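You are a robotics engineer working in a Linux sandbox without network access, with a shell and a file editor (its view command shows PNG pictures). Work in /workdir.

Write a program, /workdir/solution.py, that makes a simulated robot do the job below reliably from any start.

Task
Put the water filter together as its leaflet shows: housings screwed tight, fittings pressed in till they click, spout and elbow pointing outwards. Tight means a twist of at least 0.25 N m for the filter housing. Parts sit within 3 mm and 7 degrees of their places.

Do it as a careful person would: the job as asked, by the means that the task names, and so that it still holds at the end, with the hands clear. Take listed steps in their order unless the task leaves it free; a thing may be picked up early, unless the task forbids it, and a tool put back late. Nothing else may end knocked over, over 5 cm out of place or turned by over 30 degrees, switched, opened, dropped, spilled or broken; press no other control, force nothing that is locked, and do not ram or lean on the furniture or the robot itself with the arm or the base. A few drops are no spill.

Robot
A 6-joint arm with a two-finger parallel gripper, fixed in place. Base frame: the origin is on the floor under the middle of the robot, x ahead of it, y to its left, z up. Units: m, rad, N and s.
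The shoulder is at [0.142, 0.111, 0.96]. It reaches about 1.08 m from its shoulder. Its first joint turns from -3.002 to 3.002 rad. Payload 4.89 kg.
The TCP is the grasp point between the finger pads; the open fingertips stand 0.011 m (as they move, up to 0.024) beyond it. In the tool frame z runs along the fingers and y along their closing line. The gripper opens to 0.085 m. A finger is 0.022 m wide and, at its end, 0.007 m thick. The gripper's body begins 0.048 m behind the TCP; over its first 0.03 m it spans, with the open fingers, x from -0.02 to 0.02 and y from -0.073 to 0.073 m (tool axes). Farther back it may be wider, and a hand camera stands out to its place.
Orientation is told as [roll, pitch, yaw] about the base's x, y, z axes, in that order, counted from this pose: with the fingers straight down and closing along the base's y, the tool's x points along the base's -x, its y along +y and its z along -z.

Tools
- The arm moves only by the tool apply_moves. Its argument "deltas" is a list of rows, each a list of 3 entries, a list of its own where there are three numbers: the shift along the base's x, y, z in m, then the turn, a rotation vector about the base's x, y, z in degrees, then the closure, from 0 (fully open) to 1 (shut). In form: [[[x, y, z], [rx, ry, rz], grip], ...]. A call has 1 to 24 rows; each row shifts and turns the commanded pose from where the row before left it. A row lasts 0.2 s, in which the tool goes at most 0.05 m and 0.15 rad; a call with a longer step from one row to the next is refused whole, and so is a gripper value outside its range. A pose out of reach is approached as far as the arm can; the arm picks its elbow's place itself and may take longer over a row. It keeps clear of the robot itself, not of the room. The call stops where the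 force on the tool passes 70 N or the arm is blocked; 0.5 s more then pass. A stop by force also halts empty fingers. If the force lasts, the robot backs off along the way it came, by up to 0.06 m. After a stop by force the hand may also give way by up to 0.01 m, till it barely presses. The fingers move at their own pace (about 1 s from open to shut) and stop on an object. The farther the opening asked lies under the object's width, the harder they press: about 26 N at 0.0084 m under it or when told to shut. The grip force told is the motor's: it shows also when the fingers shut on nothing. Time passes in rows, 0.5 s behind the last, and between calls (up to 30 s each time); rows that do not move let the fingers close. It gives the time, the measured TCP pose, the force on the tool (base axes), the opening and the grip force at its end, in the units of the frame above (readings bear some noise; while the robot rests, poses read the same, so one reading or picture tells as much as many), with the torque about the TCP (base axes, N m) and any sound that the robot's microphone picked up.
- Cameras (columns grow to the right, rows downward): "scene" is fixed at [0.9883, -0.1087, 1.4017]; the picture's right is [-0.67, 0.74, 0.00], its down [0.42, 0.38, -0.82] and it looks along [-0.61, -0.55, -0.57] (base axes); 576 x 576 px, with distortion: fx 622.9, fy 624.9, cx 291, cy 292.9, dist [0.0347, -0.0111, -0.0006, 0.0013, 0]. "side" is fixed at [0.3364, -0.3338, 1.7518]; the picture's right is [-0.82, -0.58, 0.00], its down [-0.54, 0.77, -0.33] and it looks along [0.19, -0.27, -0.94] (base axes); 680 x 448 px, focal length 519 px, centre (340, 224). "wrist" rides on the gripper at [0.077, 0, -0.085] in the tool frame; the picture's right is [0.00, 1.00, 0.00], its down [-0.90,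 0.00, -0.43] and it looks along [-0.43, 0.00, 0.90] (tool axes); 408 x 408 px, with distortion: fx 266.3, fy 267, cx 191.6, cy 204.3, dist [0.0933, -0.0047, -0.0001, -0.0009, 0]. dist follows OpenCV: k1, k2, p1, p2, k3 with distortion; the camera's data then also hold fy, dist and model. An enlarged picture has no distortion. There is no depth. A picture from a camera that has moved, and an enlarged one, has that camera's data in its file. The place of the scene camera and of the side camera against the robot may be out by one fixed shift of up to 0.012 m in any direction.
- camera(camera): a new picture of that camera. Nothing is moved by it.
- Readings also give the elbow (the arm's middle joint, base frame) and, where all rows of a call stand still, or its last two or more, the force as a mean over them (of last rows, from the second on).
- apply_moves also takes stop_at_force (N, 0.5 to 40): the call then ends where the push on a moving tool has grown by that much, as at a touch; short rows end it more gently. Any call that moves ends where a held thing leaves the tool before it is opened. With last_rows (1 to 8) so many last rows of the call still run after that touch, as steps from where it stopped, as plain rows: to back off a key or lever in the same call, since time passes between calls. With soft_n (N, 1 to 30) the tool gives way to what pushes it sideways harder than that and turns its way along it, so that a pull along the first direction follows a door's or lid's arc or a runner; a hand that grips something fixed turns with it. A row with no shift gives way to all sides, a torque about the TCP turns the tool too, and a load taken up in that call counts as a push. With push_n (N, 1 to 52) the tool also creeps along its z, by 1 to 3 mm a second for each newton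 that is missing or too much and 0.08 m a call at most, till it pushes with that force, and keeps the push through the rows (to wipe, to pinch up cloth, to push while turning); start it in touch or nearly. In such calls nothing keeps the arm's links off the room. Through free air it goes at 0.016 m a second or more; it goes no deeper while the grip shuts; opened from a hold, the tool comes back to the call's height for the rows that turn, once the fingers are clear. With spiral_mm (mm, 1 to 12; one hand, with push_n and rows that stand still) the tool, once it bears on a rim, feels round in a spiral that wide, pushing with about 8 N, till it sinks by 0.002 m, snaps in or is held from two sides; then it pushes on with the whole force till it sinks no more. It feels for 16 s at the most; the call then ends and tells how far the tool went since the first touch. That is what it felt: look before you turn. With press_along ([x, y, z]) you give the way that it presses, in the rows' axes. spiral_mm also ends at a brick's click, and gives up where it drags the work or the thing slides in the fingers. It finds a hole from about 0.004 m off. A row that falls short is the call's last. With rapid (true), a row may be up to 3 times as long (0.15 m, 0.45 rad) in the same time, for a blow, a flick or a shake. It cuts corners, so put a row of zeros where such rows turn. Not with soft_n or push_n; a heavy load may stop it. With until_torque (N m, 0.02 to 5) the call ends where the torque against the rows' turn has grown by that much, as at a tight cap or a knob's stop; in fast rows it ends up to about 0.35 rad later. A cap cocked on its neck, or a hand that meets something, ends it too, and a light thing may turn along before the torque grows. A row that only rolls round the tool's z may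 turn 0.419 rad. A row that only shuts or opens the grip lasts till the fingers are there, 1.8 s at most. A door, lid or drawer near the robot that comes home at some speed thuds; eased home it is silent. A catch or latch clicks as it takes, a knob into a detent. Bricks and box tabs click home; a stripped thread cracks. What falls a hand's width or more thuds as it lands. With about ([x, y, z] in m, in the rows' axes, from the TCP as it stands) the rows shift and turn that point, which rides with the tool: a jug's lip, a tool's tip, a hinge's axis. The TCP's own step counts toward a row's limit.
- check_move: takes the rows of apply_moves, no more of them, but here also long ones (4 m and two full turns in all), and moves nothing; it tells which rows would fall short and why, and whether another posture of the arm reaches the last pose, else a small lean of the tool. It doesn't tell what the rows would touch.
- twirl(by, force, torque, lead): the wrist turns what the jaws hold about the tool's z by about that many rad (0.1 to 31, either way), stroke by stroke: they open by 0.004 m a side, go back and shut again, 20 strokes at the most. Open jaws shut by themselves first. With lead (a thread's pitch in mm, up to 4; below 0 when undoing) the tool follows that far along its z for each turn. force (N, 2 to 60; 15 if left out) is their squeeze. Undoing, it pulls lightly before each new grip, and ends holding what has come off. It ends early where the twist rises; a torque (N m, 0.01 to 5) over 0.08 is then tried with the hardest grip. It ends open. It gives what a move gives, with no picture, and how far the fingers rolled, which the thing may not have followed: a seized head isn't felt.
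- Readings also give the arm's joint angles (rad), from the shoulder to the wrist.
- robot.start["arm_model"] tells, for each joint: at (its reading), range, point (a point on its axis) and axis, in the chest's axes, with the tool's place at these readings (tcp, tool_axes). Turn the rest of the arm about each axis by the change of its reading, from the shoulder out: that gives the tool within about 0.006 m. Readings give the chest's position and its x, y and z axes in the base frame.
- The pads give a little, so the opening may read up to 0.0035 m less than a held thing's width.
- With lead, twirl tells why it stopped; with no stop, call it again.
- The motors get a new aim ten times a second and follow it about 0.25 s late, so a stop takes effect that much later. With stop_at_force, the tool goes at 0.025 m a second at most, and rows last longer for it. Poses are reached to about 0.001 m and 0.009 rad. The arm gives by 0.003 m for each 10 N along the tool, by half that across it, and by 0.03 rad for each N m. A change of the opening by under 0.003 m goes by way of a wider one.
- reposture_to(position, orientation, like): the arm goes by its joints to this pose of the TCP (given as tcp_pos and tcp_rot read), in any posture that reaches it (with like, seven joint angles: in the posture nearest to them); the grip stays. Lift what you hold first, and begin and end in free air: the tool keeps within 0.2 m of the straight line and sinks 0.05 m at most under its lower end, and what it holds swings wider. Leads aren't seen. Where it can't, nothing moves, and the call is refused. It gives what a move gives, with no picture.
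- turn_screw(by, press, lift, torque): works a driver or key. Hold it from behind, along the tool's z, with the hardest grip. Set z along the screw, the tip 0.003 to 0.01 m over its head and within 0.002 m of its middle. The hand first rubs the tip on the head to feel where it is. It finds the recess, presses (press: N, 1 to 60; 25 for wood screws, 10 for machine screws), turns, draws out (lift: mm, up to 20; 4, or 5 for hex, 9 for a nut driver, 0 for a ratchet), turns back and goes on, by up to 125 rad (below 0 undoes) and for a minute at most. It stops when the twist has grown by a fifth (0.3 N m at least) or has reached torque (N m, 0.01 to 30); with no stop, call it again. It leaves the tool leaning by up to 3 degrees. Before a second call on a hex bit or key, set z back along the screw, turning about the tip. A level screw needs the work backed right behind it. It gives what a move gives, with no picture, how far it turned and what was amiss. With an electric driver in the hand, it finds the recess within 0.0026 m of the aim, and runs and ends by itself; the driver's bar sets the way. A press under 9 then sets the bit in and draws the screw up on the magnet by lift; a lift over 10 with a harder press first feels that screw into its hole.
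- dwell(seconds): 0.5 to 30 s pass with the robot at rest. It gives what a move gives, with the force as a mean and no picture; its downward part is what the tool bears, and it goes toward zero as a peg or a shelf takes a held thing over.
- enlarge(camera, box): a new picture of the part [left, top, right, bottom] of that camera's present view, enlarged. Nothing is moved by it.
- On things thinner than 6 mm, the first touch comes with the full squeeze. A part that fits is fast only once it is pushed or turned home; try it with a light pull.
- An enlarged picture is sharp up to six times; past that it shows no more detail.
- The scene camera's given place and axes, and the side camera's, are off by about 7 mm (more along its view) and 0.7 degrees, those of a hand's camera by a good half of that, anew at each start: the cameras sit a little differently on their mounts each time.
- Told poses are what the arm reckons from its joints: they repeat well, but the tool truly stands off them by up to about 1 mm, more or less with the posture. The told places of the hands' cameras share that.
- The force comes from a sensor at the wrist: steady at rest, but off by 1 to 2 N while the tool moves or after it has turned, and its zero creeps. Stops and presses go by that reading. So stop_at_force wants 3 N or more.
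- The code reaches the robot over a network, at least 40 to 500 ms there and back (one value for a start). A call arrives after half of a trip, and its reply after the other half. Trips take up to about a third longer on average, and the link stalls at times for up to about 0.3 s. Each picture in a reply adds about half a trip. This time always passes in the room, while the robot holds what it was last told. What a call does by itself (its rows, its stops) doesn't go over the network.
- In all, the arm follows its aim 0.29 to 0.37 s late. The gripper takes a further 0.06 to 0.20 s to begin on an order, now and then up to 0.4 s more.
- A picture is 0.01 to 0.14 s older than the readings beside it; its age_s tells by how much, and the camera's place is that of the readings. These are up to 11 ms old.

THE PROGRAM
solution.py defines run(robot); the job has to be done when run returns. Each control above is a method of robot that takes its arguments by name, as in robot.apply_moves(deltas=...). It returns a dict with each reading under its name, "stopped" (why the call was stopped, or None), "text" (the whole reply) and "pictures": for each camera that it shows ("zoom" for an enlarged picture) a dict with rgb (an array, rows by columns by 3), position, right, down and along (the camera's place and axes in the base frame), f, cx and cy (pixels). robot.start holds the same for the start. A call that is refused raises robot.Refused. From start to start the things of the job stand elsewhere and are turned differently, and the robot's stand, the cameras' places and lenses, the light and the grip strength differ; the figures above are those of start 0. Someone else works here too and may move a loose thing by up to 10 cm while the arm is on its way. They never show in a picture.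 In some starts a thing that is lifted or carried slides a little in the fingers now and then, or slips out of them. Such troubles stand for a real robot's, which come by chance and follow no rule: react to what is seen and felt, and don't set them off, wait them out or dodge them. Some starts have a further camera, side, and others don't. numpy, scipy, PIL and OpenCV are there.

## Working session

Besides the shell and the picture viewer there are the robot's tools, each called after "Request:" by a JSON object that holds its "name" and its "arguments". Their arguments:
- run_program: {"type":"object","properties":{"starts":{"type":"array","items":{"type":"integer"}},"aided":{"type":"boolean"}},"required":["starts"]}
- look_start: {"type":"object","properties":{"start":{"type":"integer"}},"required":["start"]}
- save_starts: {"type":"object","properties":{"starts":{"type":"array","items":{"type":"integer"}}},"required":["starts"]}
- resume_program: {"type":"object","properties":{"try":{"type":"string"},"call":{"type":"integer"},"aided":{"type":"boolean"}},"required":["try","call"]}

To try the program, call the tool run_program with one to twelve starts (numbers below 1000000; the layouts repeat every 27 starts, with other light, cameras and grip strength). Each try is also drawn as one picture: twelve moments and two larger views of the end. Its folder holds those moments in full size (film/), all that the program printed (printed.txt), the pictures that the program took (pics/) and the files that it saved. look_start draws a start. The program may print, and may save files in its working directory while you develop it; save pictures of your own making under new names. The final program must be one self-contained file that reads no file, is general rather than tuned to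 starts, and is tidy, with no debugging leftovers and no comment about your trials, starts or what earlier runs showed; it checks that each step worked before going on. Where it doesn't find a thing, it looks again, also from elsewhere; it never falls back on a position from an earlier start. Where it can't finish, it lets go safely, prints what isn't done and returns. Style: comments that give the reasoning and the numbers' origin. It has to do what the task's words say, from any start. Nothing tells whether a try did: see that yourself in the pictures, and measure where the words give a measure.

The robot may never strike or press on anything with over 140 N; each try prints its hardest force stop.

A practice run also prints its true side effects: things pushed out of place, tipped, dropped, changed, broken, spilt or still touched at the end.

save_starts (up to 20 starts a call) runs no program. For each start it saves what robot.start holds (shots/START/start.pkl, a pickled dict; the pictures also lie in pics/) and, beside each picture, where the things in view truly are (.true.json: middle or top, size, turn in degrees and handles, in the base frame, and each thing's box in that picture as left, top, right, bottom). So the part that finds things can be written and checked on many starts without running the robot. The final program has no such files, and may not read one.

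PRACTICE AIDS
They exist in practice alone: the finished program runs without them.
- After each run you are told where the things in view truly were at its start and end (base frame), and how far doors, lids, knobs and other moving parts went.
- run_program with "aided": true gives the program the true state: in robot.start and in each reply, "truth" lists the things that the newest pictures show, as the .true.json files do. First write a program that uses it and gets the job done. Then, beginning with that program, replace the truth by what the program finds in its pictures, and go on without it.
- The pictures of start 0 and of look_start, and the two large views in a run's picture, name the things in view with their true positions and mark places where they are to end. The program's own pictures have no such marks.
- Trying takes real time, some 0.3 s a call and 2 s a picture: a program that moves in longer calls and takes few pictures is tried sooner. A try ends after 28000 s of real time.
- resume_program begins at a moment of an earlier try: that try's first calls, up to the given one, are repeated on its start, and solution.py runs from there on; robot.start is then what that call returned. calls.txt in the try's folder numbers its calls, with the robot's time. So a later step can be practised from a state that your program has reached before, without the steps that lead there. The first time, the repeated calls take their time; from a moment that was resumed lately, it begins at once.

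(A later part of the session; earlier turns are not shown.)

```bash
cd /workdir/dev; cat p4_a_bench.py
```

```text
# --------------------------------------------------------------------------
# The bench: where everything is
# --------------------------------------------------------------------------

# The loose things, tall ones first since they hide the others.
LOOSE = [HOUSING] * 3 + list(CARTRIDGES.values()) + [BLOCK, SPOUT, METER, VALVE, STOPPER, ELBOW] \
    + [BUNG] * 3 + [SEAL] * 3
MOVED_BY = 0.10  # how far someone else may move a loose thing
# The workplace in the rack's frame (mm), with +y towards the base: the spots to look
# at, which cover the mat and its rim, and the usual place of the board of rods.
SURVEY = ((-330, 50), (-330, 280), (-50, 300), (230, 280), (230, 50), (-50, 30))
RODS_AT = (-388, 198)
# What the other jobs keep beside the mat, as (x range, y range, top).
FURNITURE = [((-900, -470), (-80, 700), 70), ((-455, -405), (15, 75), 22), ((410, 900), (80, 700), 170)]
# The x ranges in which the leaflets may stand. They lean back from y = 390 on.
LEAFLETS, LEAFLET_FOOT = ((-900, -430), (-350, 225), (400, 900)), 390
# A true thing's support is over 0.5 in nearly all views, a false one's under 0.4.
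# A close-up of a part in its true rest mostly gives 0.7 and more.
CLEAR, FOUND, GONE = 0.65, 0.42, 0.25


class Bench:
    """Keeps the poses of the fixtures and of all loose things up to date."""

    def __init__(self, arm):
        self.arm = arm
        self.base, self.rack, self.rods = Thing(BASE), Thing(RACK), Thing(RODS)
        self.things = [Thing(kind) for kind in LOOSE]
        self.block = self.things[LOOSE.index(BLOCK)]
        self.held = None
        self.refuted = []  # (kind, spot) where a close look showed no such thing
        self.mishaps = []  # tool poses that have led to trouble with the present part

    def known(self, without=()):
        return [thing for thing in [self.base, self.rack, self.rods] + self.things
                if thing.pose is not None and thing is not self.held and thing not in without]

    def lost(self):
        return [thing for thing in self.things if thing.pose is None]

    def loose(self):
        return [thing for thing in self.known() if thing in self.things and not thing.mounted]

    def neighbours(self, thing, spot):
        """The other loose parts within the hand's width of a spot, nearest first."""
        near = [other for other in self.loose() if other is not thing and other.kind.grips
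                and norm((other.centre - spot)[:2]) < 0.13]
        return sorted(near, key=lambda other: norm((other.centre - spot)[:2]))

    def on_top(self, thing, pose):
        """The loose parts that lie on or over a part at that pose."""
        found = []
        for other in self.neighbours(thing, pose[:3, 3]):
            column = Obstacles()
            column.add_thing(other)
            # A seal on its way up catches under any head that it so much as grazes.
            overhangs = thing.kind is SEAL and other.kind.stem and tilt(other.pose) < 150 * DEG
            least = 1 * MM if overhangs else -1.5 * MM
            if other.heights[1] > pose[2, 3] and column.gap(moved_balls(pose, thing.kind.balls)) < least:
                found.append(other)
        return found

    # ---- Moving about

    def furniture(self):
        """Boxes for what stands round the mat, with the leaflets as flights of steps.
        A part that lies level with a leaflet shows that the leaflet ends before it."""
        boxes = list(FURNITURE)
        for left, right in LEAFLETS:
            for thing in self.loose():
                x, y, _ = place(inv(self.rack.pose) @ thing.pose, thing.kind.solids[0].points).T / MM
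                if y.max() > LEAFLET_FOOT + 15 and left < x.mean() < right:
                    left, right = (left, x.min() - 20) if x.mean() > (left + right) / 2 else (x.max() + 20, right)
            boxes += [((left, right), (LEAFLET_FOOT + 15 * k, 700), 30 + 30 * k) for k in range(9)]
        return boxes

    def obstacles(self, without=()):
        """All that is known to be in the hand's way."""
        found = Obstacles()
        for thing in self.known(without):
            found.add_thing(thing)
        if self.rack.pose is not None:
            for (x0, x1), (y0, y1), top in self.furniture():
                found.add(self.rack.pose @ at_mm((x0 + x1) / 2, (y0 + y1) / 2),
                          (x1 - x0) / 2 * MM, (y1 - y0) / 2 * MM, 0, TABLE + top * MM)
        return found

    def whereabouts(self, moved_by=0.0):
        """Where the loose things could be if someone has moved them that far. A lost
        thing could be anywhere, even on a fixture, so it counts as a blanket."""
        found = Obstacles()
        for thing in self.loose():
            if thing.kind is not SPOUT:
                found.add(frame(thing.centre), 0, 0, moved_by + 30 * MM, thing.heights[1])
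        for thing in self.lost():
            found.add(frame(), 1.5, 1.5, 0, TABLE + BLOCK_TOP * MM + thing.kind.height)
        return found

    def way(self, pose, load=None):
        """Rows to a pose, if possible above all that may have been moved, or None."""
        load = hand_balls(self.arm.opening) if load is None else load
        obstacles = self.obstacles()
        for wary in (self.whereabouts(MOVED_BY), self.whereabouts(), None):
            rows = self.arm.route(pose, obstacles, load, wary)
            if rows:
                return rows
        return None

    def go(self, pose, load=None):
        rows = self.way(pose, load)
        stopped = self.arm.follow(rows) if rows else 'found no free way for the arm'
        if stopped:
            raise Trouble(stopped)

    def viewpoints(self, target, distance, slant, unlike):
        """Free tool poses that show a target from that distance, best first. The
        line of sight should be `slant` off the vertical, and the camera should be
        turned otherwise than in the views `unlike`. Until it is known where the wall
        and its lamps are, the hand stays on the near side of the target."""
        linkage = self.arm.linkage
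        now, away = linkage.joints(self.arm.pose), unit((target - linkage.shoulder) * (1, 1, 0))
        ranked = []
        for yaw, pitch in itertools.product(range(0, 360, 15), (37, 25, 12, 0, -12, -25)):
            tool = frame(yaw=yaw * DEG, pitch=pitch * DEG) @ DOWN
            camera = tool @ CAMERA
            sight = camera[:3, :3] @ unit(np.array([0, -0.2, 1]))  # clear of the fingers
            tool = shifted(tool, target - distance * sight - camera[:3, 3])
            angles = linkage.allowed(tool)
            if angles is not None and (linkage.lamp is not None or (tool[:3, 3] - target) @ away < 30 * MM):
                alike = sum(max(0, 0.35 + 0.65 * camera[:3, 0] @ view.axes[:, 0]) ** 2 for view in unlike)
                cost = (abs(math.acos(-sight[2]) - slant) + 0.4 * alike
                        + (0.05 * np.abs(angles - now).max() if now is not None else 0))
                ranked.append((cost, len(ranked), tool, angles))
        obstacles, blanket, hand = self.obstacles(), self.whereabouts(), hand_balls(self.arm.opening)
        for _, _, tool, angles in sorted(ranked):
            balls = np.vstack(self.arm.body(tool, angles, hand))
            if min(obstacles.gap(balls), blanket.gap(balls), over_table(balls)) > 20 * MM:
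                yield tool

    def look(self, target, distance, span=None, slant=0.0, unlike=(), at=None):
        """A picture of a target, `span` wide if that is given, from where most of the
        thing `at` shows. Where no viewpoint is free, it is taken from farther off."""
        others = self.cover(target, [at])
        for least, far in itertools.product((0.7, 0), distance * np.array([1, 1.2, 1.45, 1.75, 2.1])):
            for tool in itertools.islice(self.viewpoints(target, far, slant, unlike), 40):
                if at and 1 - hidden((tool @ CAMERA)[:3, 3], place(at.pose, at.kind.balls[:, :3]),
                                     others).mean() < least:
                    continue
                if self.way(tool):
                    self.go(tool)
                    return self.arm.picture(target, span)
        raise Trouble('found no viewpoint')

    # ---- The first look round

    def guess_base(self):
        """Where the fixed cameras see the base, or else the spot they are aimed at."""
        pictures = self.arm.robot.start['pictures']
        views = [View(pictures[name]) for name in ('scene', 'side') if name in pictures]
        for view in views:
            pose = find_base(view)
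            if pose is not None:
                return pose[:3, 3]
        return views[0].on_level(views[0].middle, TABLE)

    def find_fixtures(self):
        """Find the base and the rack from high up; returns the views taken."""
        guess = self.guess_base()
        for spot in np.vstack([guess, guess + circle(200, 0, count=6)]):
            views = [self.look(spot, 0.48)]
            self.base.pose = find_base(views[0])
            if self.base.pose is not None:
                break
        else:
            raise Trouble('found no filter base')
        for _ in range(4):
            views.append(self.look(self.base.pose[:3, 3], 0.48, unlike=views))
            self.rack.pose = find_rack(views, self.base.pose)
            if self.rack.pose is not None:
                self.arm.linkage.lamp = place(self.rack.pose, LAMP_AT)
                return views
        raise Trouble('found no rack')

    def survey_views(self, shift=(0, 0), distance=0.40):
        views = []
        for spot in np.add(SURVEY, shift):
            views.append(self.look(place(self.rack.pose, (*spot * MM, 0)), distance, unlike=views[-1:]))
        return views

    def tune_camera(self, views):
        arm = self.arm
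        arm.mount, self.base.pose = calibrate(views, self.base.pose, posed(self.loose()))
        for view in views:
            view.correct(arm.mount, view.gains)
        arm.gains = white_gains(views, self.base.pose)
        for view in views:
            view.correct(arm.mount, arm.gains)
        self.rack.pose = self.weigh(views, RACK, self.rack.pose, [self.rack], span=25 * MM)[1]

    def explore(self):
        """Find everything, and calibrate the hand camera on the base."""
        views = self.find_fixtures() + self.survey_views()
        self.tune_camera(views)
        usual = self.rack.pose @ at_mm(*RODS_AT)
        score, self.rods.pose = self.weigh(views, RODS, usual, span=50 * MM)
        if score < GONE:
            self.rods.pose = usual
        self.search(self.whole_plan(views), closely=False)
        # Views from nearer by tell a shift of the camera from a tilt.
        near = []
        for _ in range(3):
            near.append(self.look(self.base.centre, 0.22, slant=15 * DEG, unlike=near))
        self.tune_camera(views + near)
        self.search(self.whole_plan(views))
        self.recover()

    def follow_base(self):
        """Find the base anew, since it is free to slide, and take the mounted parts along."""
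        base, views = self.base, []
        for _ in range(2):
            views.append(self.look(base.centre, 0.27, 0.33, 12 * DEG, views, base))
        score, pose = self.weigh(views, BASE, base.pose, [base], span=20 * MM)
        if score < FOUND:
            views.append(self.look(base.centre, 0.40))
            seed = find_base(views[-1])
            score, pose = self.weigh(views, BASE, base.pose if seed is None else seed, [base], span=20 * MM)
        if score > FOUND:
            motion = pose @ inv(base.pose)
            for thing in [base] + [thing for thing in self.things if thing.mounted]:
                thing.pose = motion @ thing.pose

    # ---- Finding things

    def cover(self, spot, without=()):
        """The solids that may hide something at a spot, from up to 55 degrees off the vertical."""
        return posed(thing for thing in self.known(without) if norm((thing.centre - spot)[:2])
                     < thing.kind.radius + max(0.12, 1.4 * (thing.heights[1] - spot[2])))

    def weigh(self, views, kind, seed, without=(), sigma=ON_FLAT, span=4 * MM):
        """The support for a thing near a seed pose and its fitted pose, from the
        views that show it best."""
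        middle = place(seed, kind.centre)
        others = self.cover(middle, without)
        shares = [outline(view, kind, seed, others)[2] * view.scale(middle) ** 0.3
                  if view.inside(view.project(middle), -20) else 0 for view in views]
        chosen = [views[index] for index in np.argsort(shares)[::-1][:4] if shares[index] > 0.4 * max(shares)]
        if not chosen:
            return 0.0, seed
        pose = slide(chosen[0], kind, seed, span, others)[1]
        pose = refine(chosen, kind, pose, sigma, others, (6, 4, 3, 2))
        return support(chosen, kind, pose, others), pose

    def sunk(self, kind, pose):
        """Points of a thing at a pose, and how deep they would be in the bench or a fixture.
        The stem of a standing part is left out, since it may be in a hole."""
        fixtures = Obstacles()
        for thing in self.known([thing for thing in self.loose() if thing is not self.block]):
            fixtures.add_thing(thing)
        points = kind.balls[:, :3]
        if kind.stem and stands(pose):
            points = np.vstack([points[points[:, 2] > kind.stem], kind.stem * UP])
        points = place(pose, points)
        return points, fixtures.sunk(points)

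    def propped(self, kind, pose):
        """How a long thing would lie if one end of it is on a low fixture: tipped so that
        all of it is borne and its middle is as low as can be. A list of one pose, or none."""
        points, depths = self.sunk(kind, pose)
        if not 3 * MM < depths.max() < (BLOCK_TOP + 5) * MM:
            return []
        middle = points.mean(axis=0)
        plane = np.column_stack([np.ones(len(points)), (points - middle)[:, :2]])
        rise, along_x, along_y = linprog((1, 0, 0), -plane, -depths, bounds=(-0.4, 0.4)).x
        return [twist(rise * UP, (along_y, -along_x, 0), middle) @ pose]

    def lodgings(self, kind, pose):
        """The poses in which a thing that seems to rest there on the bench may truly
        be: on the bench, on a fixture, or hung by its shoulder in a hole or on an edge."""
        pose = shifted(pose, (TABLE - place(pose, kind.points)[:, 2].min()) * UP)
        if kind.radius > 40 * MM and abs(pose[2, 2]) < 0.5:
            return [pose] + self.propped(kind, pose)
        for fixture in self.known([thing for thing in self.things if thing is not self.block]):
            half_x, half_y, top = fixture.kind.solids[0].points.max(axis=0)
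            x, y, _ = place(inv(fixture.pose), place(pose, kind.centre))
            outside = max(abs(x) - half_x, abs(y) - half_y)
            if outside > 12 * MM or fixture.kind is kind:
                continue
            if kind is BLOCK or fixture is self.base and any(
                    math.hypot(x / MM - u, y / MM - v) < radius
                    for sites, radius in ((NECKS, 24), (PORTS, 13)) for u, v in sites.values()):
                return []
            lifts = [lift for lift, may in ((0.0, outside > -4 * MM), (top, outside < 4 * MM)) if may]
            if kind.stem and tilt(pose) < 0.1 and (outside > 0 or fixture is not self.base):
                lifts.append(top - kind.stem)
            return [shifted(pose, lift * UP) for lift in lifts]
        return [pose]

    def candidates(self, plan, kind, count, without=()):
        """(support, pose) of the likeliest things of a kind in a plan, best first."""
        attitudes = kind.attitudes[kind is SPOUT:]  # the spout cannot stand by itself
        seeds = [pose for attitude in attitudes for seed in plan.seeds(kind, attitude, count)
                 for pose in self.lodgings(kind, seed)]
        found = [self.weigh(plan.views, kind, seed, without) for seed in seeds]
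        if kind is SPOUT and self.block.pose is not None:
            found += self.leanings(plan.views, place(self.block.pose, BLOCK_TOP * MM * UP), without)
        return sorted(found, key=lambda entry: -entry[0])

    def strays(self, views, kind):
        """(support, pose) of the likeliest places where a thing may have fallen on the base,
        best first. There it can lean at any slant, on the bench, the plate, a neck or a cartridge."""
        if kind.is_round:
            attitudes = [(pitch, 0) for pitch in range(0, 181 if ON_HEAD in kind.attitudes else 91, 30)]
        else:
            attitudes = [ON_SIDE, (-90, 0), *itertools.product((-45, 0, 45), range(0, 360, 45))]
        found = []
        for level in (0, PLATE_TOP, 45) + (NECK_TOP + CARTRIDGE_TOP - 5,) * (kind is BUNG):
            plan = Plan(views, self.base.pose @ at_mm(0, 0, level), 0.16 + kind.radius, 0.09 + kind.radius)
            seeds = [seed for attitude in attitudes for seed in plan.seeds(kind, attitude, 1 + LOOSE.count(kind))]
            found += [self.weigh(views, kind, seed, sigma=FREE) for seed in seeds
                      if not self.ruled_out(kind, seed, slack=12 * MM)]
        return sorted((entry for entry in found if not self.ruled_out(kind, entry[1])), key=lambda entry: -entry[0])

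    def whole_plan(self, views, shift=(0, 0)):
        return Plan(views, self.rack.pose @ at_mm(-60, 170) @ at_mm(*shift), 0.50, 0.28)

    def ruled_out(self, kind, pose, without=(), slack=6 * MM):
        """Whether a pose is sunk in a fixture, afloat in the air, or taken by something else.
        What seems to stand on its head over a hole of the rack has the same outline as
        what hangs in that hole."""
        balls = moved_balls(pose, kind.balls)
        if kind.grips and (self.sunk(kind, pose)[1].max() > slack
                           or over_table(balls) > slack and self.obstacles(without).gap(balls) > slack):
            return True
        middle = place(pose, kind.centre)
        x, y, _ = place(inv(self.rack.pose), middle) / MM
        if tilt(pose) > 160 * DEG and any(math.hypot(x - hole, y) < 4 for hole in WIDE_HOLES + NARROW_HOLES):
            return True
        if any(x0 < x < x1 and y0 < y < y1 for (x0, x1), (y0, y1), _ in FURNITURE):
            return True
        for thing in self.known([self.base, self.rack, self.rods, *without]):
            nested = kind is not thing.kind and ({kind, thing.kind} & {SEAL, BLOCK, SPOUT}
                                                 or kind is HOUSING and thing.mounted)
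            if not nested and norm(thing.centre - middle) < 0.45 * (kind.radius + thing.kind.radius):
                return True
        return False

    def search(self, plan, closely=True, fallen=False):
        """Give the lost things the best places that a plan shows for them. `closely`
        takes in doubtful places too, and has every place stand up to a close look.
        The spout always gets one: it is the tallest part and the faintest."""
        for kind in dict.fromkeys(thing.kind for thing in self.lost()):
            wanted = [thing for thing in self.lost() if thing.kind is kind]
            places = self.candidates(plan, kind, 3 + LOOSE.count(kind))
            clear = [pose for score, pose in places if score > CLEAR and not self.ruled_out(kind, pose)]
            if fallen and kind not in (BLOCK, SPOUT) and not clear:
                places = sorted(places + self.strays(plan.views, kind)[:6], key=lambda entry: -entry[0])
            for score, pose in places:
                middle = place(pose, kind.centre)
                refuted = any(other is kind and norm(spot - middle) < 12 * MM for other, spot in self.refuted)
                if wanted and score > (GONE if closely and not refuted else FOUND) and not self.ruled_out(kind, pose):
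                    wanted[-1].pose = self.study(Thing(kind, pose)) if closely or kind is SPOUT else pose
                    if wanted[-1].pose is None:
                        self.refuted.append((kind, middle))
                    else:
                        wanted.pop()

    def check(self, views):
        """Mark as lost the loose things that the views should show but do not, and return
        them. One that has been missed twice is taken to be just hard to see."""
        missing = []
        for thing in self.loose():
            others = self.cover(thing.centre, [thing])
            showing = [view for view in views if view.inside(view.project(thing.centre))
                       and unit(view.eye - thing.centre)[2] > math.cos(55 * DEG)
                       and outline(view, thing.kind, thing.pose, others)[2] > 0.6]
            if showing and thing.missed < 2 and self.weigh(showing, thing.kind, thing.pose, [thing])[0] < GONE:
                thing.was_at, thing.pose = thing.centre, None
                thing.missed += 1
                missing.append(thing)
        return missing

    def recover(self, needed=None):
        """Find whatever has newly got lost or is `needed`: about its last place, then all
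        over the bench and the next one, then from other viewpoints. A fall may have upset its neighbours."""
        if not any(thing.was_at is not None or needed in (None, thing.kind) for thing in self.lost()):
            return
        for thing in self.lost():
            if thing.pose is None and thing.was_at is not None:
                spot, views = np.append(thing.was_at[:2], TABLE), []
                for _ in range(2):
                    views.append(self.look(spot, 0.30, slant=12 * DEG, unlike=views))
                self.check(views)
                self.search(Plan(views, frame(spot), 0.17, 0.17), fallen=True)
        for shift, distance in (((-60, 40), 0.36), ((260, -90), 0.36), ((60, -50), 0.33), ((0, 0), 0.33)):
            if self.lost():
                views = self.survey_views(shift, distance)
                self.check(views)
                self.search(self.whole_plan(views, shift), fallen=True)
        for thing in self.lost():
            thing.was_at = None
        self.refuted = []

    def confirm(self, thing):
        thing.was_at, thing.pose = thing.centre, self.study(thing)
        if thing.pose is None:
            raise Trouble(f'the {thing.kind.name} is not where it was')

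    def guesses(self, views, thing):
        """(support, pose) from trying each rest at each turn, about where a thing seems to be."""
        kind, others, found = thing.kind, self.cover(thing.centre, [thing]), []
        for rest in kind.rests:
            yaws = [0] if kind.is_round and abs(rest[2, 2]) > 0.99 else range(0, 360, 20)
            tries = [slide(view, kind, pose, 12 * MM, others) for yaw in yaws for view in views
                     for pose in self.lodgings(kind, frame(thing.centre, yaw * DEG) @ rest)]
            tries.sort(key=lambda entry: -entry[0])
            found += [self.weigh(views, kind, pose, [thing]) for _, pose in tries[:4]]
        return found

    def leanings(self, views, rim, without):
        """(support, pose) of the spout as it may stand in a hole with that rim. Its bow is
        sought at each turn, which tells how it leans; its own weight tips it by up to 10 degrees."""
        tries, pivot = [], STEM * MM * UP
        for yaw, pitch in itertools.product(range(0, 360, 10), (1, 8)):
            pose = frame(rim, yaw * DEG, pitch * DEG) @ frame(-pivot)
            for view in views:
                score, seen = slide(view, SPOUT_BOW, pose, 25 * MM)
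                tries.append((score, swung(pose, pivot, SPOUT_BOW.centre[2] * UP, (seen - pose)[:3, 3])))
        poses = [pose for _, pose in sorted(tries, key=lambda entry: -entry[0])[:30]]
        poses.sort(key=lambda pose: -sum(slide(view, SPOUT, pose, 2 * MM)[0] for view in views))
        return [self.weigh(views, SPOUT, pose, without, LEANING, 0) for pose in poses[:6]]

    def study(self, thing):
        """A thing's exact pose from two close-ups, or None if they do not show it there."""
        kind, middle = thing.kind, thing.centre
        span, views = 2.6 * kind.radius + 40 * MM, []
        for _ in range(2):
            views.append(self.look(middle, 0.19 + kind.radius, span, 22 * DEG, views, at=thing))
        plan = Plan(views, frame((*middle[:2], thing.heights[0])), 0.5 * span, 0.5 * span, span / 110)

        def possible(entries):
            return sorted((entry for entry in entries if not self.ruled_out(kind, entry[1], [thing])
                           and norm(place(entry[1], kind.centre) - middle) < kind.radius + 15 * MM),
                          key=lambda entry: -entry[0])

        found = possible(self.candidates(plan, kind, 2, [thing]) + [self.weigh(views, kind, thing.pose, [thing])])
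        if kind is SPOUT and stands(thing.pose):
            found += self.leanings(views, place(thing.pose, STEM * MM * UP), [thing])
        elif not found or found[0][0] < CLEAR:
            found += self.guesses(views, thing)
        for _, flat in possible(found)[:4]:
            # The arm's error of 1 mm at each viewpoint shows as a small false height.
            score, pose = self.weigh(views, kind, flat, [thing], ABOUT_FLAT, 0)
            if abs(pose[2, 3] - flat[2, 3]) < 2.5 * MM:
                found.append((score, shifted(pose, (flat[2, 3] - pose[2, 3]) * UP)))
            # It may also lean on something, if that explains the pictures clearly better.
            in_hole = kind is SPOUT and stands(flat)
            score, pose = self.weigh(views, kind, flat, [thing], LEANING if in_hole else PROPPED, 0)
            before, after = place(flat, kind.points)[:, 2], place(pose, kind.points)[:, 2]
            if in_hole or all(abs(flat[2, 2] - rest[2, 2]) > 1e-5 for rest in kind.rests):
                found.append((score, pose))
            elif np.abs(after - before).max() > 2.5 * MM and after.min() > TABLE - 1 * MM:
                found.append((score - 0.06, pose))
        return next((pose for score, pose in possible(found) if score > FOUND), None)
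```

```bash
cd /workdir/dev; cat p1_parts.py
```

```text
"""Assemble the water filter in the order of its leaflet.

The hand camera finds every part by fitting the part's outline to edges in the
pictures, after calibrating itself on the filter base. Each part is then taken
with a grasp that is checked for reach and clearance, looked at in the fingers,
and set into its seat by feel. Parts that lie on their side or are in the way
are first stood up somewhere else; a part that gets lost is searched for again.

Poses are 4 x 4 matrices in metres. The parts' shapes are given in millimetres,
as measured from calibrated close-ups; a part's origin is the middle of its foot
and its z axis points up when it is mounted.
"""
import itertools
import math
from collections import Counter, namedtuple
from functools import cached_property, lru_cache

import cv2
import numpy as np
from numpy.linalg import inv, norm
from scipy.optimize import linprog
from scipy.spatial import ConvexHull
from scipy.spatial.transform import Rotation

MM = 1e-3
DEG = math.pi / 180
UP = np.array([0.0, 0.0, 1.0])
TABLE = 0.74  # height of the bench top


class Trouble(Exception):
    """A step did not go as planned; the message says what was seen or felt."""


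# --------------------------------------------------------------------------
# Geometry
# --------------------------------------------------------------------------

def frame(position=(0, 0, 0), yaw=0.0, pitch=0.0):
    """The pose at a position, pitched about y and then turned about z."""
    cy, sy, cp, sp = math.cos(yaw), math.sin(yaw), math.cos(pitch), math.sin(pitch)
    return np.array([[cy * cp, -sy, cy * sp, position[0]],
                     [sy * cp, cy, sy * sp, position[1]],
                     [-sp, 0, cp, position[2]],
                     [0, 0, 0, 1.0]])


def twist(shift=(0, 0, 0), turn=(0, 0, 0), about=(0, 0, 0)):
    """The motion that turns by a rotation vector about a point, then shifts."""
    motion = np.eye(4)
    motion[:3, :3] = Rotation.from_rotvec(turn).as_matrix()
    motion[:3, 3] = np.add(shift, about) - motion[:3, :3] @ about
    return motion


def shifted(pose, shift):
    moved = pose.copy()
    moved[:3, 3] += shift
    return moved


def place(pose, points):
    return np.asarray(points) @ pose[:3, :3].T + pose[:3, 3]


def turn_between(first, second):
    return Rotation.from_matrix(second[:3, :3] @ first[:3, :3].T).as_rotvec()


def swung(pose, pivot, point, shift):
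    """The pose turned about a pivot so that a point moves by a small shift, as far as it can."""
    lever = place(pose, point) - place(pose, pivot)
    return twist(turn=np.cross(lever, shift) / (lever @ lever), about=place(pose, pivot)) @ pose


def heading(vector):
    return math.atan2(vector[1], vector[0])


def tilt(pose):
    return math.acos(np.clip(pose[2, 2], -1, 1))


def stands(pose):
    """Whether a thing is the right way up; in a loose hole it may lean by 10 degrees or so."""
    return tilt(pose) < 17 * DEG


def unit(vectors):
    return vectors / np.maximum(norm(vectors, axis=-1, keepdims=True), 1e-12)


def circle(radius, z, x=0.0, y=0.0, count=32):
    """Points on a level circle that is given in millimetres."""
    angle = np.arange(count) * 2 * math.pi / count
    return MM * np.column_stack([x + radius * np.cos(angle), y + radius * np.sin(angle),
                                 np.full(count, float(z))])


def lattice(xs, ys, zs):
    return MM * np.array(list(itertools.product(xs, ys, zs)), float)


# --------------------------------------------------------------------------
# Shapes
# --------------------------------------------------------------------------

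class Solid:
    """A convex piece of a thing. `skin` holds points that show its paint."""

    def __init__(self, points, paint=None, skin=(), axis=None, bore=0.0):
        self.points, self.paint, self.axis, self.bore = points, paint, axis, bore
        self.skin = np.reshape(skin, (-1, 3))
        self.planes = np.unique(ConvexHull(points).equations.round(6), axis=0)
        self.centre = points.mean(axis=0)
        self.radius = norm(points - self.centre, axis=1).max()


def lathe(profile, paint, at=np.eye(4), ends=(0.7, 0.7), bore=0.0):
    """A turned solid from (radius, z) pairs. Its end faces show the paint at
    the fractions `ends` of their radius, or not at all where that is 0."""
    skin = [circle((r0 + r1) / 2, z0 + (z1 - z0) * part, count=8)
            for (r0, z0), (r1, z1) in zip(profile, profile[1:]) if z1 - z0 > 4
            for part in (0.3, 0.7)]
    skin += [circle(r * part, z, count=8)
             for (r, z), part in zip((profile[0], profile[-1]), ends) if part]
    points = np.vstack([circle(r, z) for r, z in profile])
    return Solid(place(at, points), paint, place(at, np.reshape(skin, (-1, 3))),
                 at[:3, 2], bore * MM)


def pipe(corners, radius, paint):
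    """A bent tube through (x, z) corners, as a chain of straight pieces."""
    pieces = []
    for (x0, z0), (x1, z1) in zip(corners, corners[1:]):
        at = frame((x0 * MM, 0, z0 * MM), pitch=math.atan2(x1 - x0, z1 - z0))
        length = math.hypot(x1 - x0, z1 - z0)
        pieces.append(lathe([(radius, 0), (radius, length)], paint, at, (0, 0)))
    return pieces


class Grip:
    """A stretch low..high of an axis of a part, where the pads can squeeze it.

    The axis is the z of the frame `axes`, and the fingers close along its y, turned
    by one of the `azimuths`. A grip off the line of the part's stem `bears` only a
    light push (N). The pads have to cover at least `cover` of the stretch."""

    def __init__(self, width, low, high, azimuths=(0,), axes=np.eye(4), bears=math.inf, cover=3.2):
        self.width, self.low, self.high, self.cover = width * MM, low * MM, high * MM, cover * MM
        self.azimuths, self.axes, self.bears = azimuths, axes, bears


class Kind:
    """What one sort of thing looks like, how it can rest and how it is held.

    `marks` are loops that show as edges besides the outline, `dabs` are further
    (paint, points) pairs, `rests` are (pitch, roll) angles in degrees, `stem` is
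    the length of the part's plug, and `clarity` is under 1 where glass or polish
    hides some of the outline."""

    def __init__(self, name, solids, marks=(), dabs=(), grips=(), rests=((0, 0),),
                 is_round=True, stem=0.0, clarity=1.0):
        self.name, self.solids, self.marks, self.grips = name, solids, marks, grips
        self.is_round, self.stem, self.clarity = is_round, stem * MM, clarity
        self.dabs = [(s.paint, s.skin) for s in solids if s.paint and len(s.skin)] + list(dabs)
        self.points = np.vstack([s.points for s in solids])
        self.centre = (self.points.min(axis=0) + self.points.max(axis=0)) / 2
        self.radius = norm(self.points - self.centre, axis=1).max()
        self.height = self.points[:, 2].max()
        self.attitudes, self.rests = rests, [self.resting(*angles) for angles in rests]
        self.lying = [rest for rest in self.rests if abs(rest[2, 2]) < 0.7]

    def resting(self, pitch, roll):
        """The pose so turned, touching z = 0, with its middle over the origin."""
        pose = frame(pitch=pitch * DEG) @ twist(turn=(roll * DEG, 0, 0))
        middle = place(pose, self.centre)
        return shifted(pose, (-middle[0], -middle[1], -place(pose, self.points)[:, 2].min()))

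    @cached_property
    def balls(self):
        """Points all over the thing, as balls of no radius, for clearance checks."""
        points = np.vstack([points for solid in self.solids
                            for points in (solid.points[::3], solid.skin, solid.points[-1:])] + list(self.marks))
        return np.column_stack([points, np.zeros(len(points))])


class Thing:
    """One part and where it is believed to be; `pose` is None while it is lost."""

    def __init__(self, kind, pose=None):
        self.kind, self.pose = kind, pose
        self.was_at, self.missed, self.mounted = None, 0, False

    @property
    def centre(self):
        return place(self.pose, self.kind.centre)

    @property
    def heights(self):
        """The z of its lowest and its highest point."""
        z = place(self.pose, self.kind.points)[:, 2]
        return z.min(), z.max()


PLATE_TOP, NECK_TOP, SPIGOT_TOP, PORT_TOP = 28.0, 47.8, 62.0, 43.2
RACK_TOP, BLOCK_TOP, CARTRIDGE_TOP = 21.0, 30.0, 98.0
NECKS = {'yellow': (-88, 27), 'black': (0, 27), 'green': (88, 27)}
PORTS = {'blue': (-110, -40), 'black': (-55, -40), 'red': (0, -40),
         'orange': (55, -40), 'steel': (110, -40)}
WIDE_HOLES, NARROW_HOLES = (-156, -104, -52), (0, 52, 104, 156)  # x along the rack
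HOUSING_FOOT, THREAD, PITCH = 35.0, 6.0, 3.0  # a tight housing's height, and its thread
STEM, BUNG_STEM = 14.2, 9.0  # all fittings plug in with the same stem
STANDING, ON_SIDE, ON_HEAD = (0, 0), (90, 0), (180, 0)
LIGHT = 4.0  # N; the touch with which a part is laid down
BY_STEM = Grip(9.2, 1.5, 13, (0, 90, 180, 270), bears=LIGHT)


def at_mm(x, y, z=0.0, yaw=0.0):
    return frame((x * MM, y * MM, z * MM), yaw)


def stem(paint):
    return lathe([(3.7, 0), (4.6, 1), (4.6, STEM)], paint, ends=(0, 0))


def plank(half_x, half_y, top):
    return Solid(lattice((-half_x, half_x), (-half_y, half_y), (0, top)), 'wood',
                 lattice((-0.8 * half_x, half_x / 6, 0.8 * half_x), (-0.7 * half_y, 0.7 * half_y), (top,)))


def top_edge(half_x, half_y, top):
    return lattice((-half_x, half_x), (-half_y, half_y), (top,))[[0, 1, 3, 2]]


def make_base():
    solids = [Solid(lattice((-135, 135), (-68, 68), (0, PLATE_TOP - 0.5)), 'white',
                    lattice((-125, -44, 44, 125), (0, 55), (PLATE_TOP,)))]
    marks, dabs = [], []
    for paint, (x, y) in NECKS.items():
        solids.append(lathe([(23.2, PLATE_TOP), (23.2, 46), (21.5, NECK_TOP - 0.3)],
                            None, at_mm(x, y)))
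        solids.append(lathe([(6, NECK_TOP), (6, 60), (4, SPIGOT_TOP)], None, at_mm(x, y)))
        marks.append(circle(18.25, NECK_TOP - 0.3, x, y))
        dabs.append((paint, circle(13, NECK_TOP, x, y, 8)))
    for paint, (x, y) in PORTS.items():
        solids.append(lathe([(10.25, PLATE_TOP), (10.25, PORT_TOP)], paint, at_mm(x, y), (0, 0.8)))
    return Kind('filter base', solids, marks, dabs)


def make_cartridge(name, paint):
    body = lathe([(19, 0), (19, CARTRIDGE_TOP)], paint)
    marks = [circle(19, 9), circle(19, 89), circle(6.5, CARTRIDGE_TOP)]
    return Kind(name, [body], marks, grips=[Grip(38, 68, 96), Grip(38, 35, 63), Grip(38, 4, 32)],
                rests=[STANDING, ON_SIDE])


BASE = make_base()
RACK = Kind('rack', [plank(175, 22, RACK_TOP)],
            [top_edge(175, 22, RACK_TOP)] + [circle(6.5, RACK_TOP, x) for x in WIDE_HOLES]
            + [circle(5.2, RACK_TOP, x) for x in NARROW_HOLES])
BLOCK = Kind('spout block', [plank(37.5, 30, BLOCK_TOP)], [top_edge(37.5, 30, BLOCK_TOP)],
             is_round=False)
# The next job's board of upright rods stands close beside the mat.
RODS = Kind('board of rods',
            [plank(55, 84, 22)] + [lathe([(6, 22), (6, top)], paint, at_mm(x, y), (0, 0))
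                                   for x in (-30, 30) for y, top, paint in
                                   ((-60, 134, 'green'), (0, 134, 'green'), (60, 174, None))],
            [top_edge(55, 84, 22)], is_round=False)
CARTRIDGES = {'yellow': make_cartridge('sediment cartridge', 'yellow'),
              'black': make_cartridge('carbon cartridge', 'black'),
              'green': make_cartridge('mineral cartridge', 'green')}
SEAL = Kind('seal', [lathe([(27.3, 0), (27.3, 5.5)], 'red', ends=(0.93, 0.93), bore=23.4)],
            [circle(23.4, 5.5)], grips=[Grip(54.5, 0, 5.8)])
BUNG = Kind('bung', [lathe([(5.1, 0), (6, 1), (6, BUNG_STEM)], 'sky'),
                     lathe([(10, BUNG_STEM), (11, 10), (11, 18), (10, 19)], 'sky', ends=(0.8, 0.7))],
            grips=[Grip(21.8, 10, 18), Grip(12, 1.5, 8.5, bears=LIGHT)],
            rests=[STANDING, (62, 0), ON_SIDE, ON_HEAD], stem=BUNG_STEM)
HOUSING = Kind('housing', [lathe([(27.5, 0), (27.5, 12.5)], None),
                           lathe([(27.8, 12.5), (27.8, 121.3)], 'glass', ends=(0, 0)),
                           lathe([(28.6, 121.3), (28.6, 133.8), (25.5, 137)], 'steel', ends=(0, 0.7))],
               [circle(27.5, 12.5), circle(28.6, 121.3)],
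               grips=[Grip(56.3, 116, 134), Grip(55.6, 64, 92), Grip(55.6, 26, 54)],
               rests=[STANDING, ON_SIDE], clarity=0.85)
METER = Kind('pressure meter',
             [stem(None), lathe([(8, STEM), (8, 20.5)], None),
              lathe([(12, 20.5), (16.5, 24.7), (16.5, 38), (14.7, 39)], 'black', ends=(0, 0))],
             [circle(14.7, 39)], [('white', circle(8, 39.1, count=8))],
             [Grip(33, 24.7, 38), BY_STEM], [STANDING, ON_SIDE, (62, 0), ON_HEAD], stem=STEM)
STOPPER = Kind('flush stopper',
               [stem('red'), lathe([(8, STEM), (9.3, 16.3), (9.3, 30.5), (8, 32)], 'red')],
               grips=[Grip(18.4, 16.3, 30.5), BY_STEM], rests=[STANDING, ON_SIDE, ON_HEAD], stem=STEM)
VALVE = Kind('valve',
             [stem('orange'), lathe([(11.8, STEM), (13.8, 16), (13.8, 31.7), (11.7, 34)], 'orange')],
             grips=[Grip(27, 16, 31.7), BY_STEM], rests=[STANDING, ON_SIDE, ON_HEAD], stem=STEM)
# The elbow's arm and the spout's bow point along their +x.
ARM_AXIS = frame((0, 0, 30.3 * MM), pitch=90 * DEG)
ELBOW = Kind('inlet elbow',
             [stem('blue'), lathe([(9.45, STEM), (9.45, 37.4), (6.3, 40.6)], 'blue'),
              lathe([(8, 5), (8, 26)], 'blue', ARM_AXIS, (0, 0))],
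             [place(ARM_AXIS, circle(6.6, 29))],
             grips=[Grip(19, 16, 37, (0, 180)), Grip(35.5, 24, 36.5, (90, 270), at_mm(8.3, 0)), BY_STEM],
             rests=[STANDING, ON_HEAD, (0, 90), (0, -90)], is_round=False, stem=STEM)
BOW = [(0, 49.8), (0, 156.5), (9.5, 172), (23, 180.5), (51, 180.5), (65, 174), (71.5, 160.5), (70.5, 139)]
BOW_AXIS = frame((0, 0, 180.5 * MM), pitch=90 * DEG)
SPOUT_FOOT = Kind('foot', [stem(None), lathe([(10, STEM), (10, 46.8), (7, 49.8)], 'steel', ends=(0, 0))],
                  [circle(10, 46.8)], clarity=0.85)
SPOUT_BOW = Kind('bow', pipe(BOW[1:], 6, 'steel'), clarity=0.85)
SPOUT = Kind('spout', SPOUT_FOOT.solids + pipe(BOW, 6, 'steel'), SPOUT_FOOT.marks,
             grips=[Grip(12, 134, 158, (0, 180)), Grip(12, 22, 46, (0, 180), BOW_AXIS, bears=6),
                    Grip(12, 76, 104, (60, 90, 120, 240, 270, 300)),
                    Grip(12, 26, 48, (20, 40, 140, 160, 200, 220, 320, 340), BOW_AXIS, bears=6),
                    # These serve to fetch a spout that lies where its middle is hard to get at.
                    Grip(12, 130, 156, (90, 270), bears=LIGHT), Grip(12, 24, 50, (90, 270), BOW_AXIS, LIGHT),
                    Grip(12, 140, 160, (90, 270), at_mm(71, 0), LIGHT), Grip(12, 52, 76, (90, 270), bears=LIGHT)],
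             rests=[STANDING, (0, 91.7), (0, -91.7)], is_round=False, stem=STEM, clarity=0.85)
```

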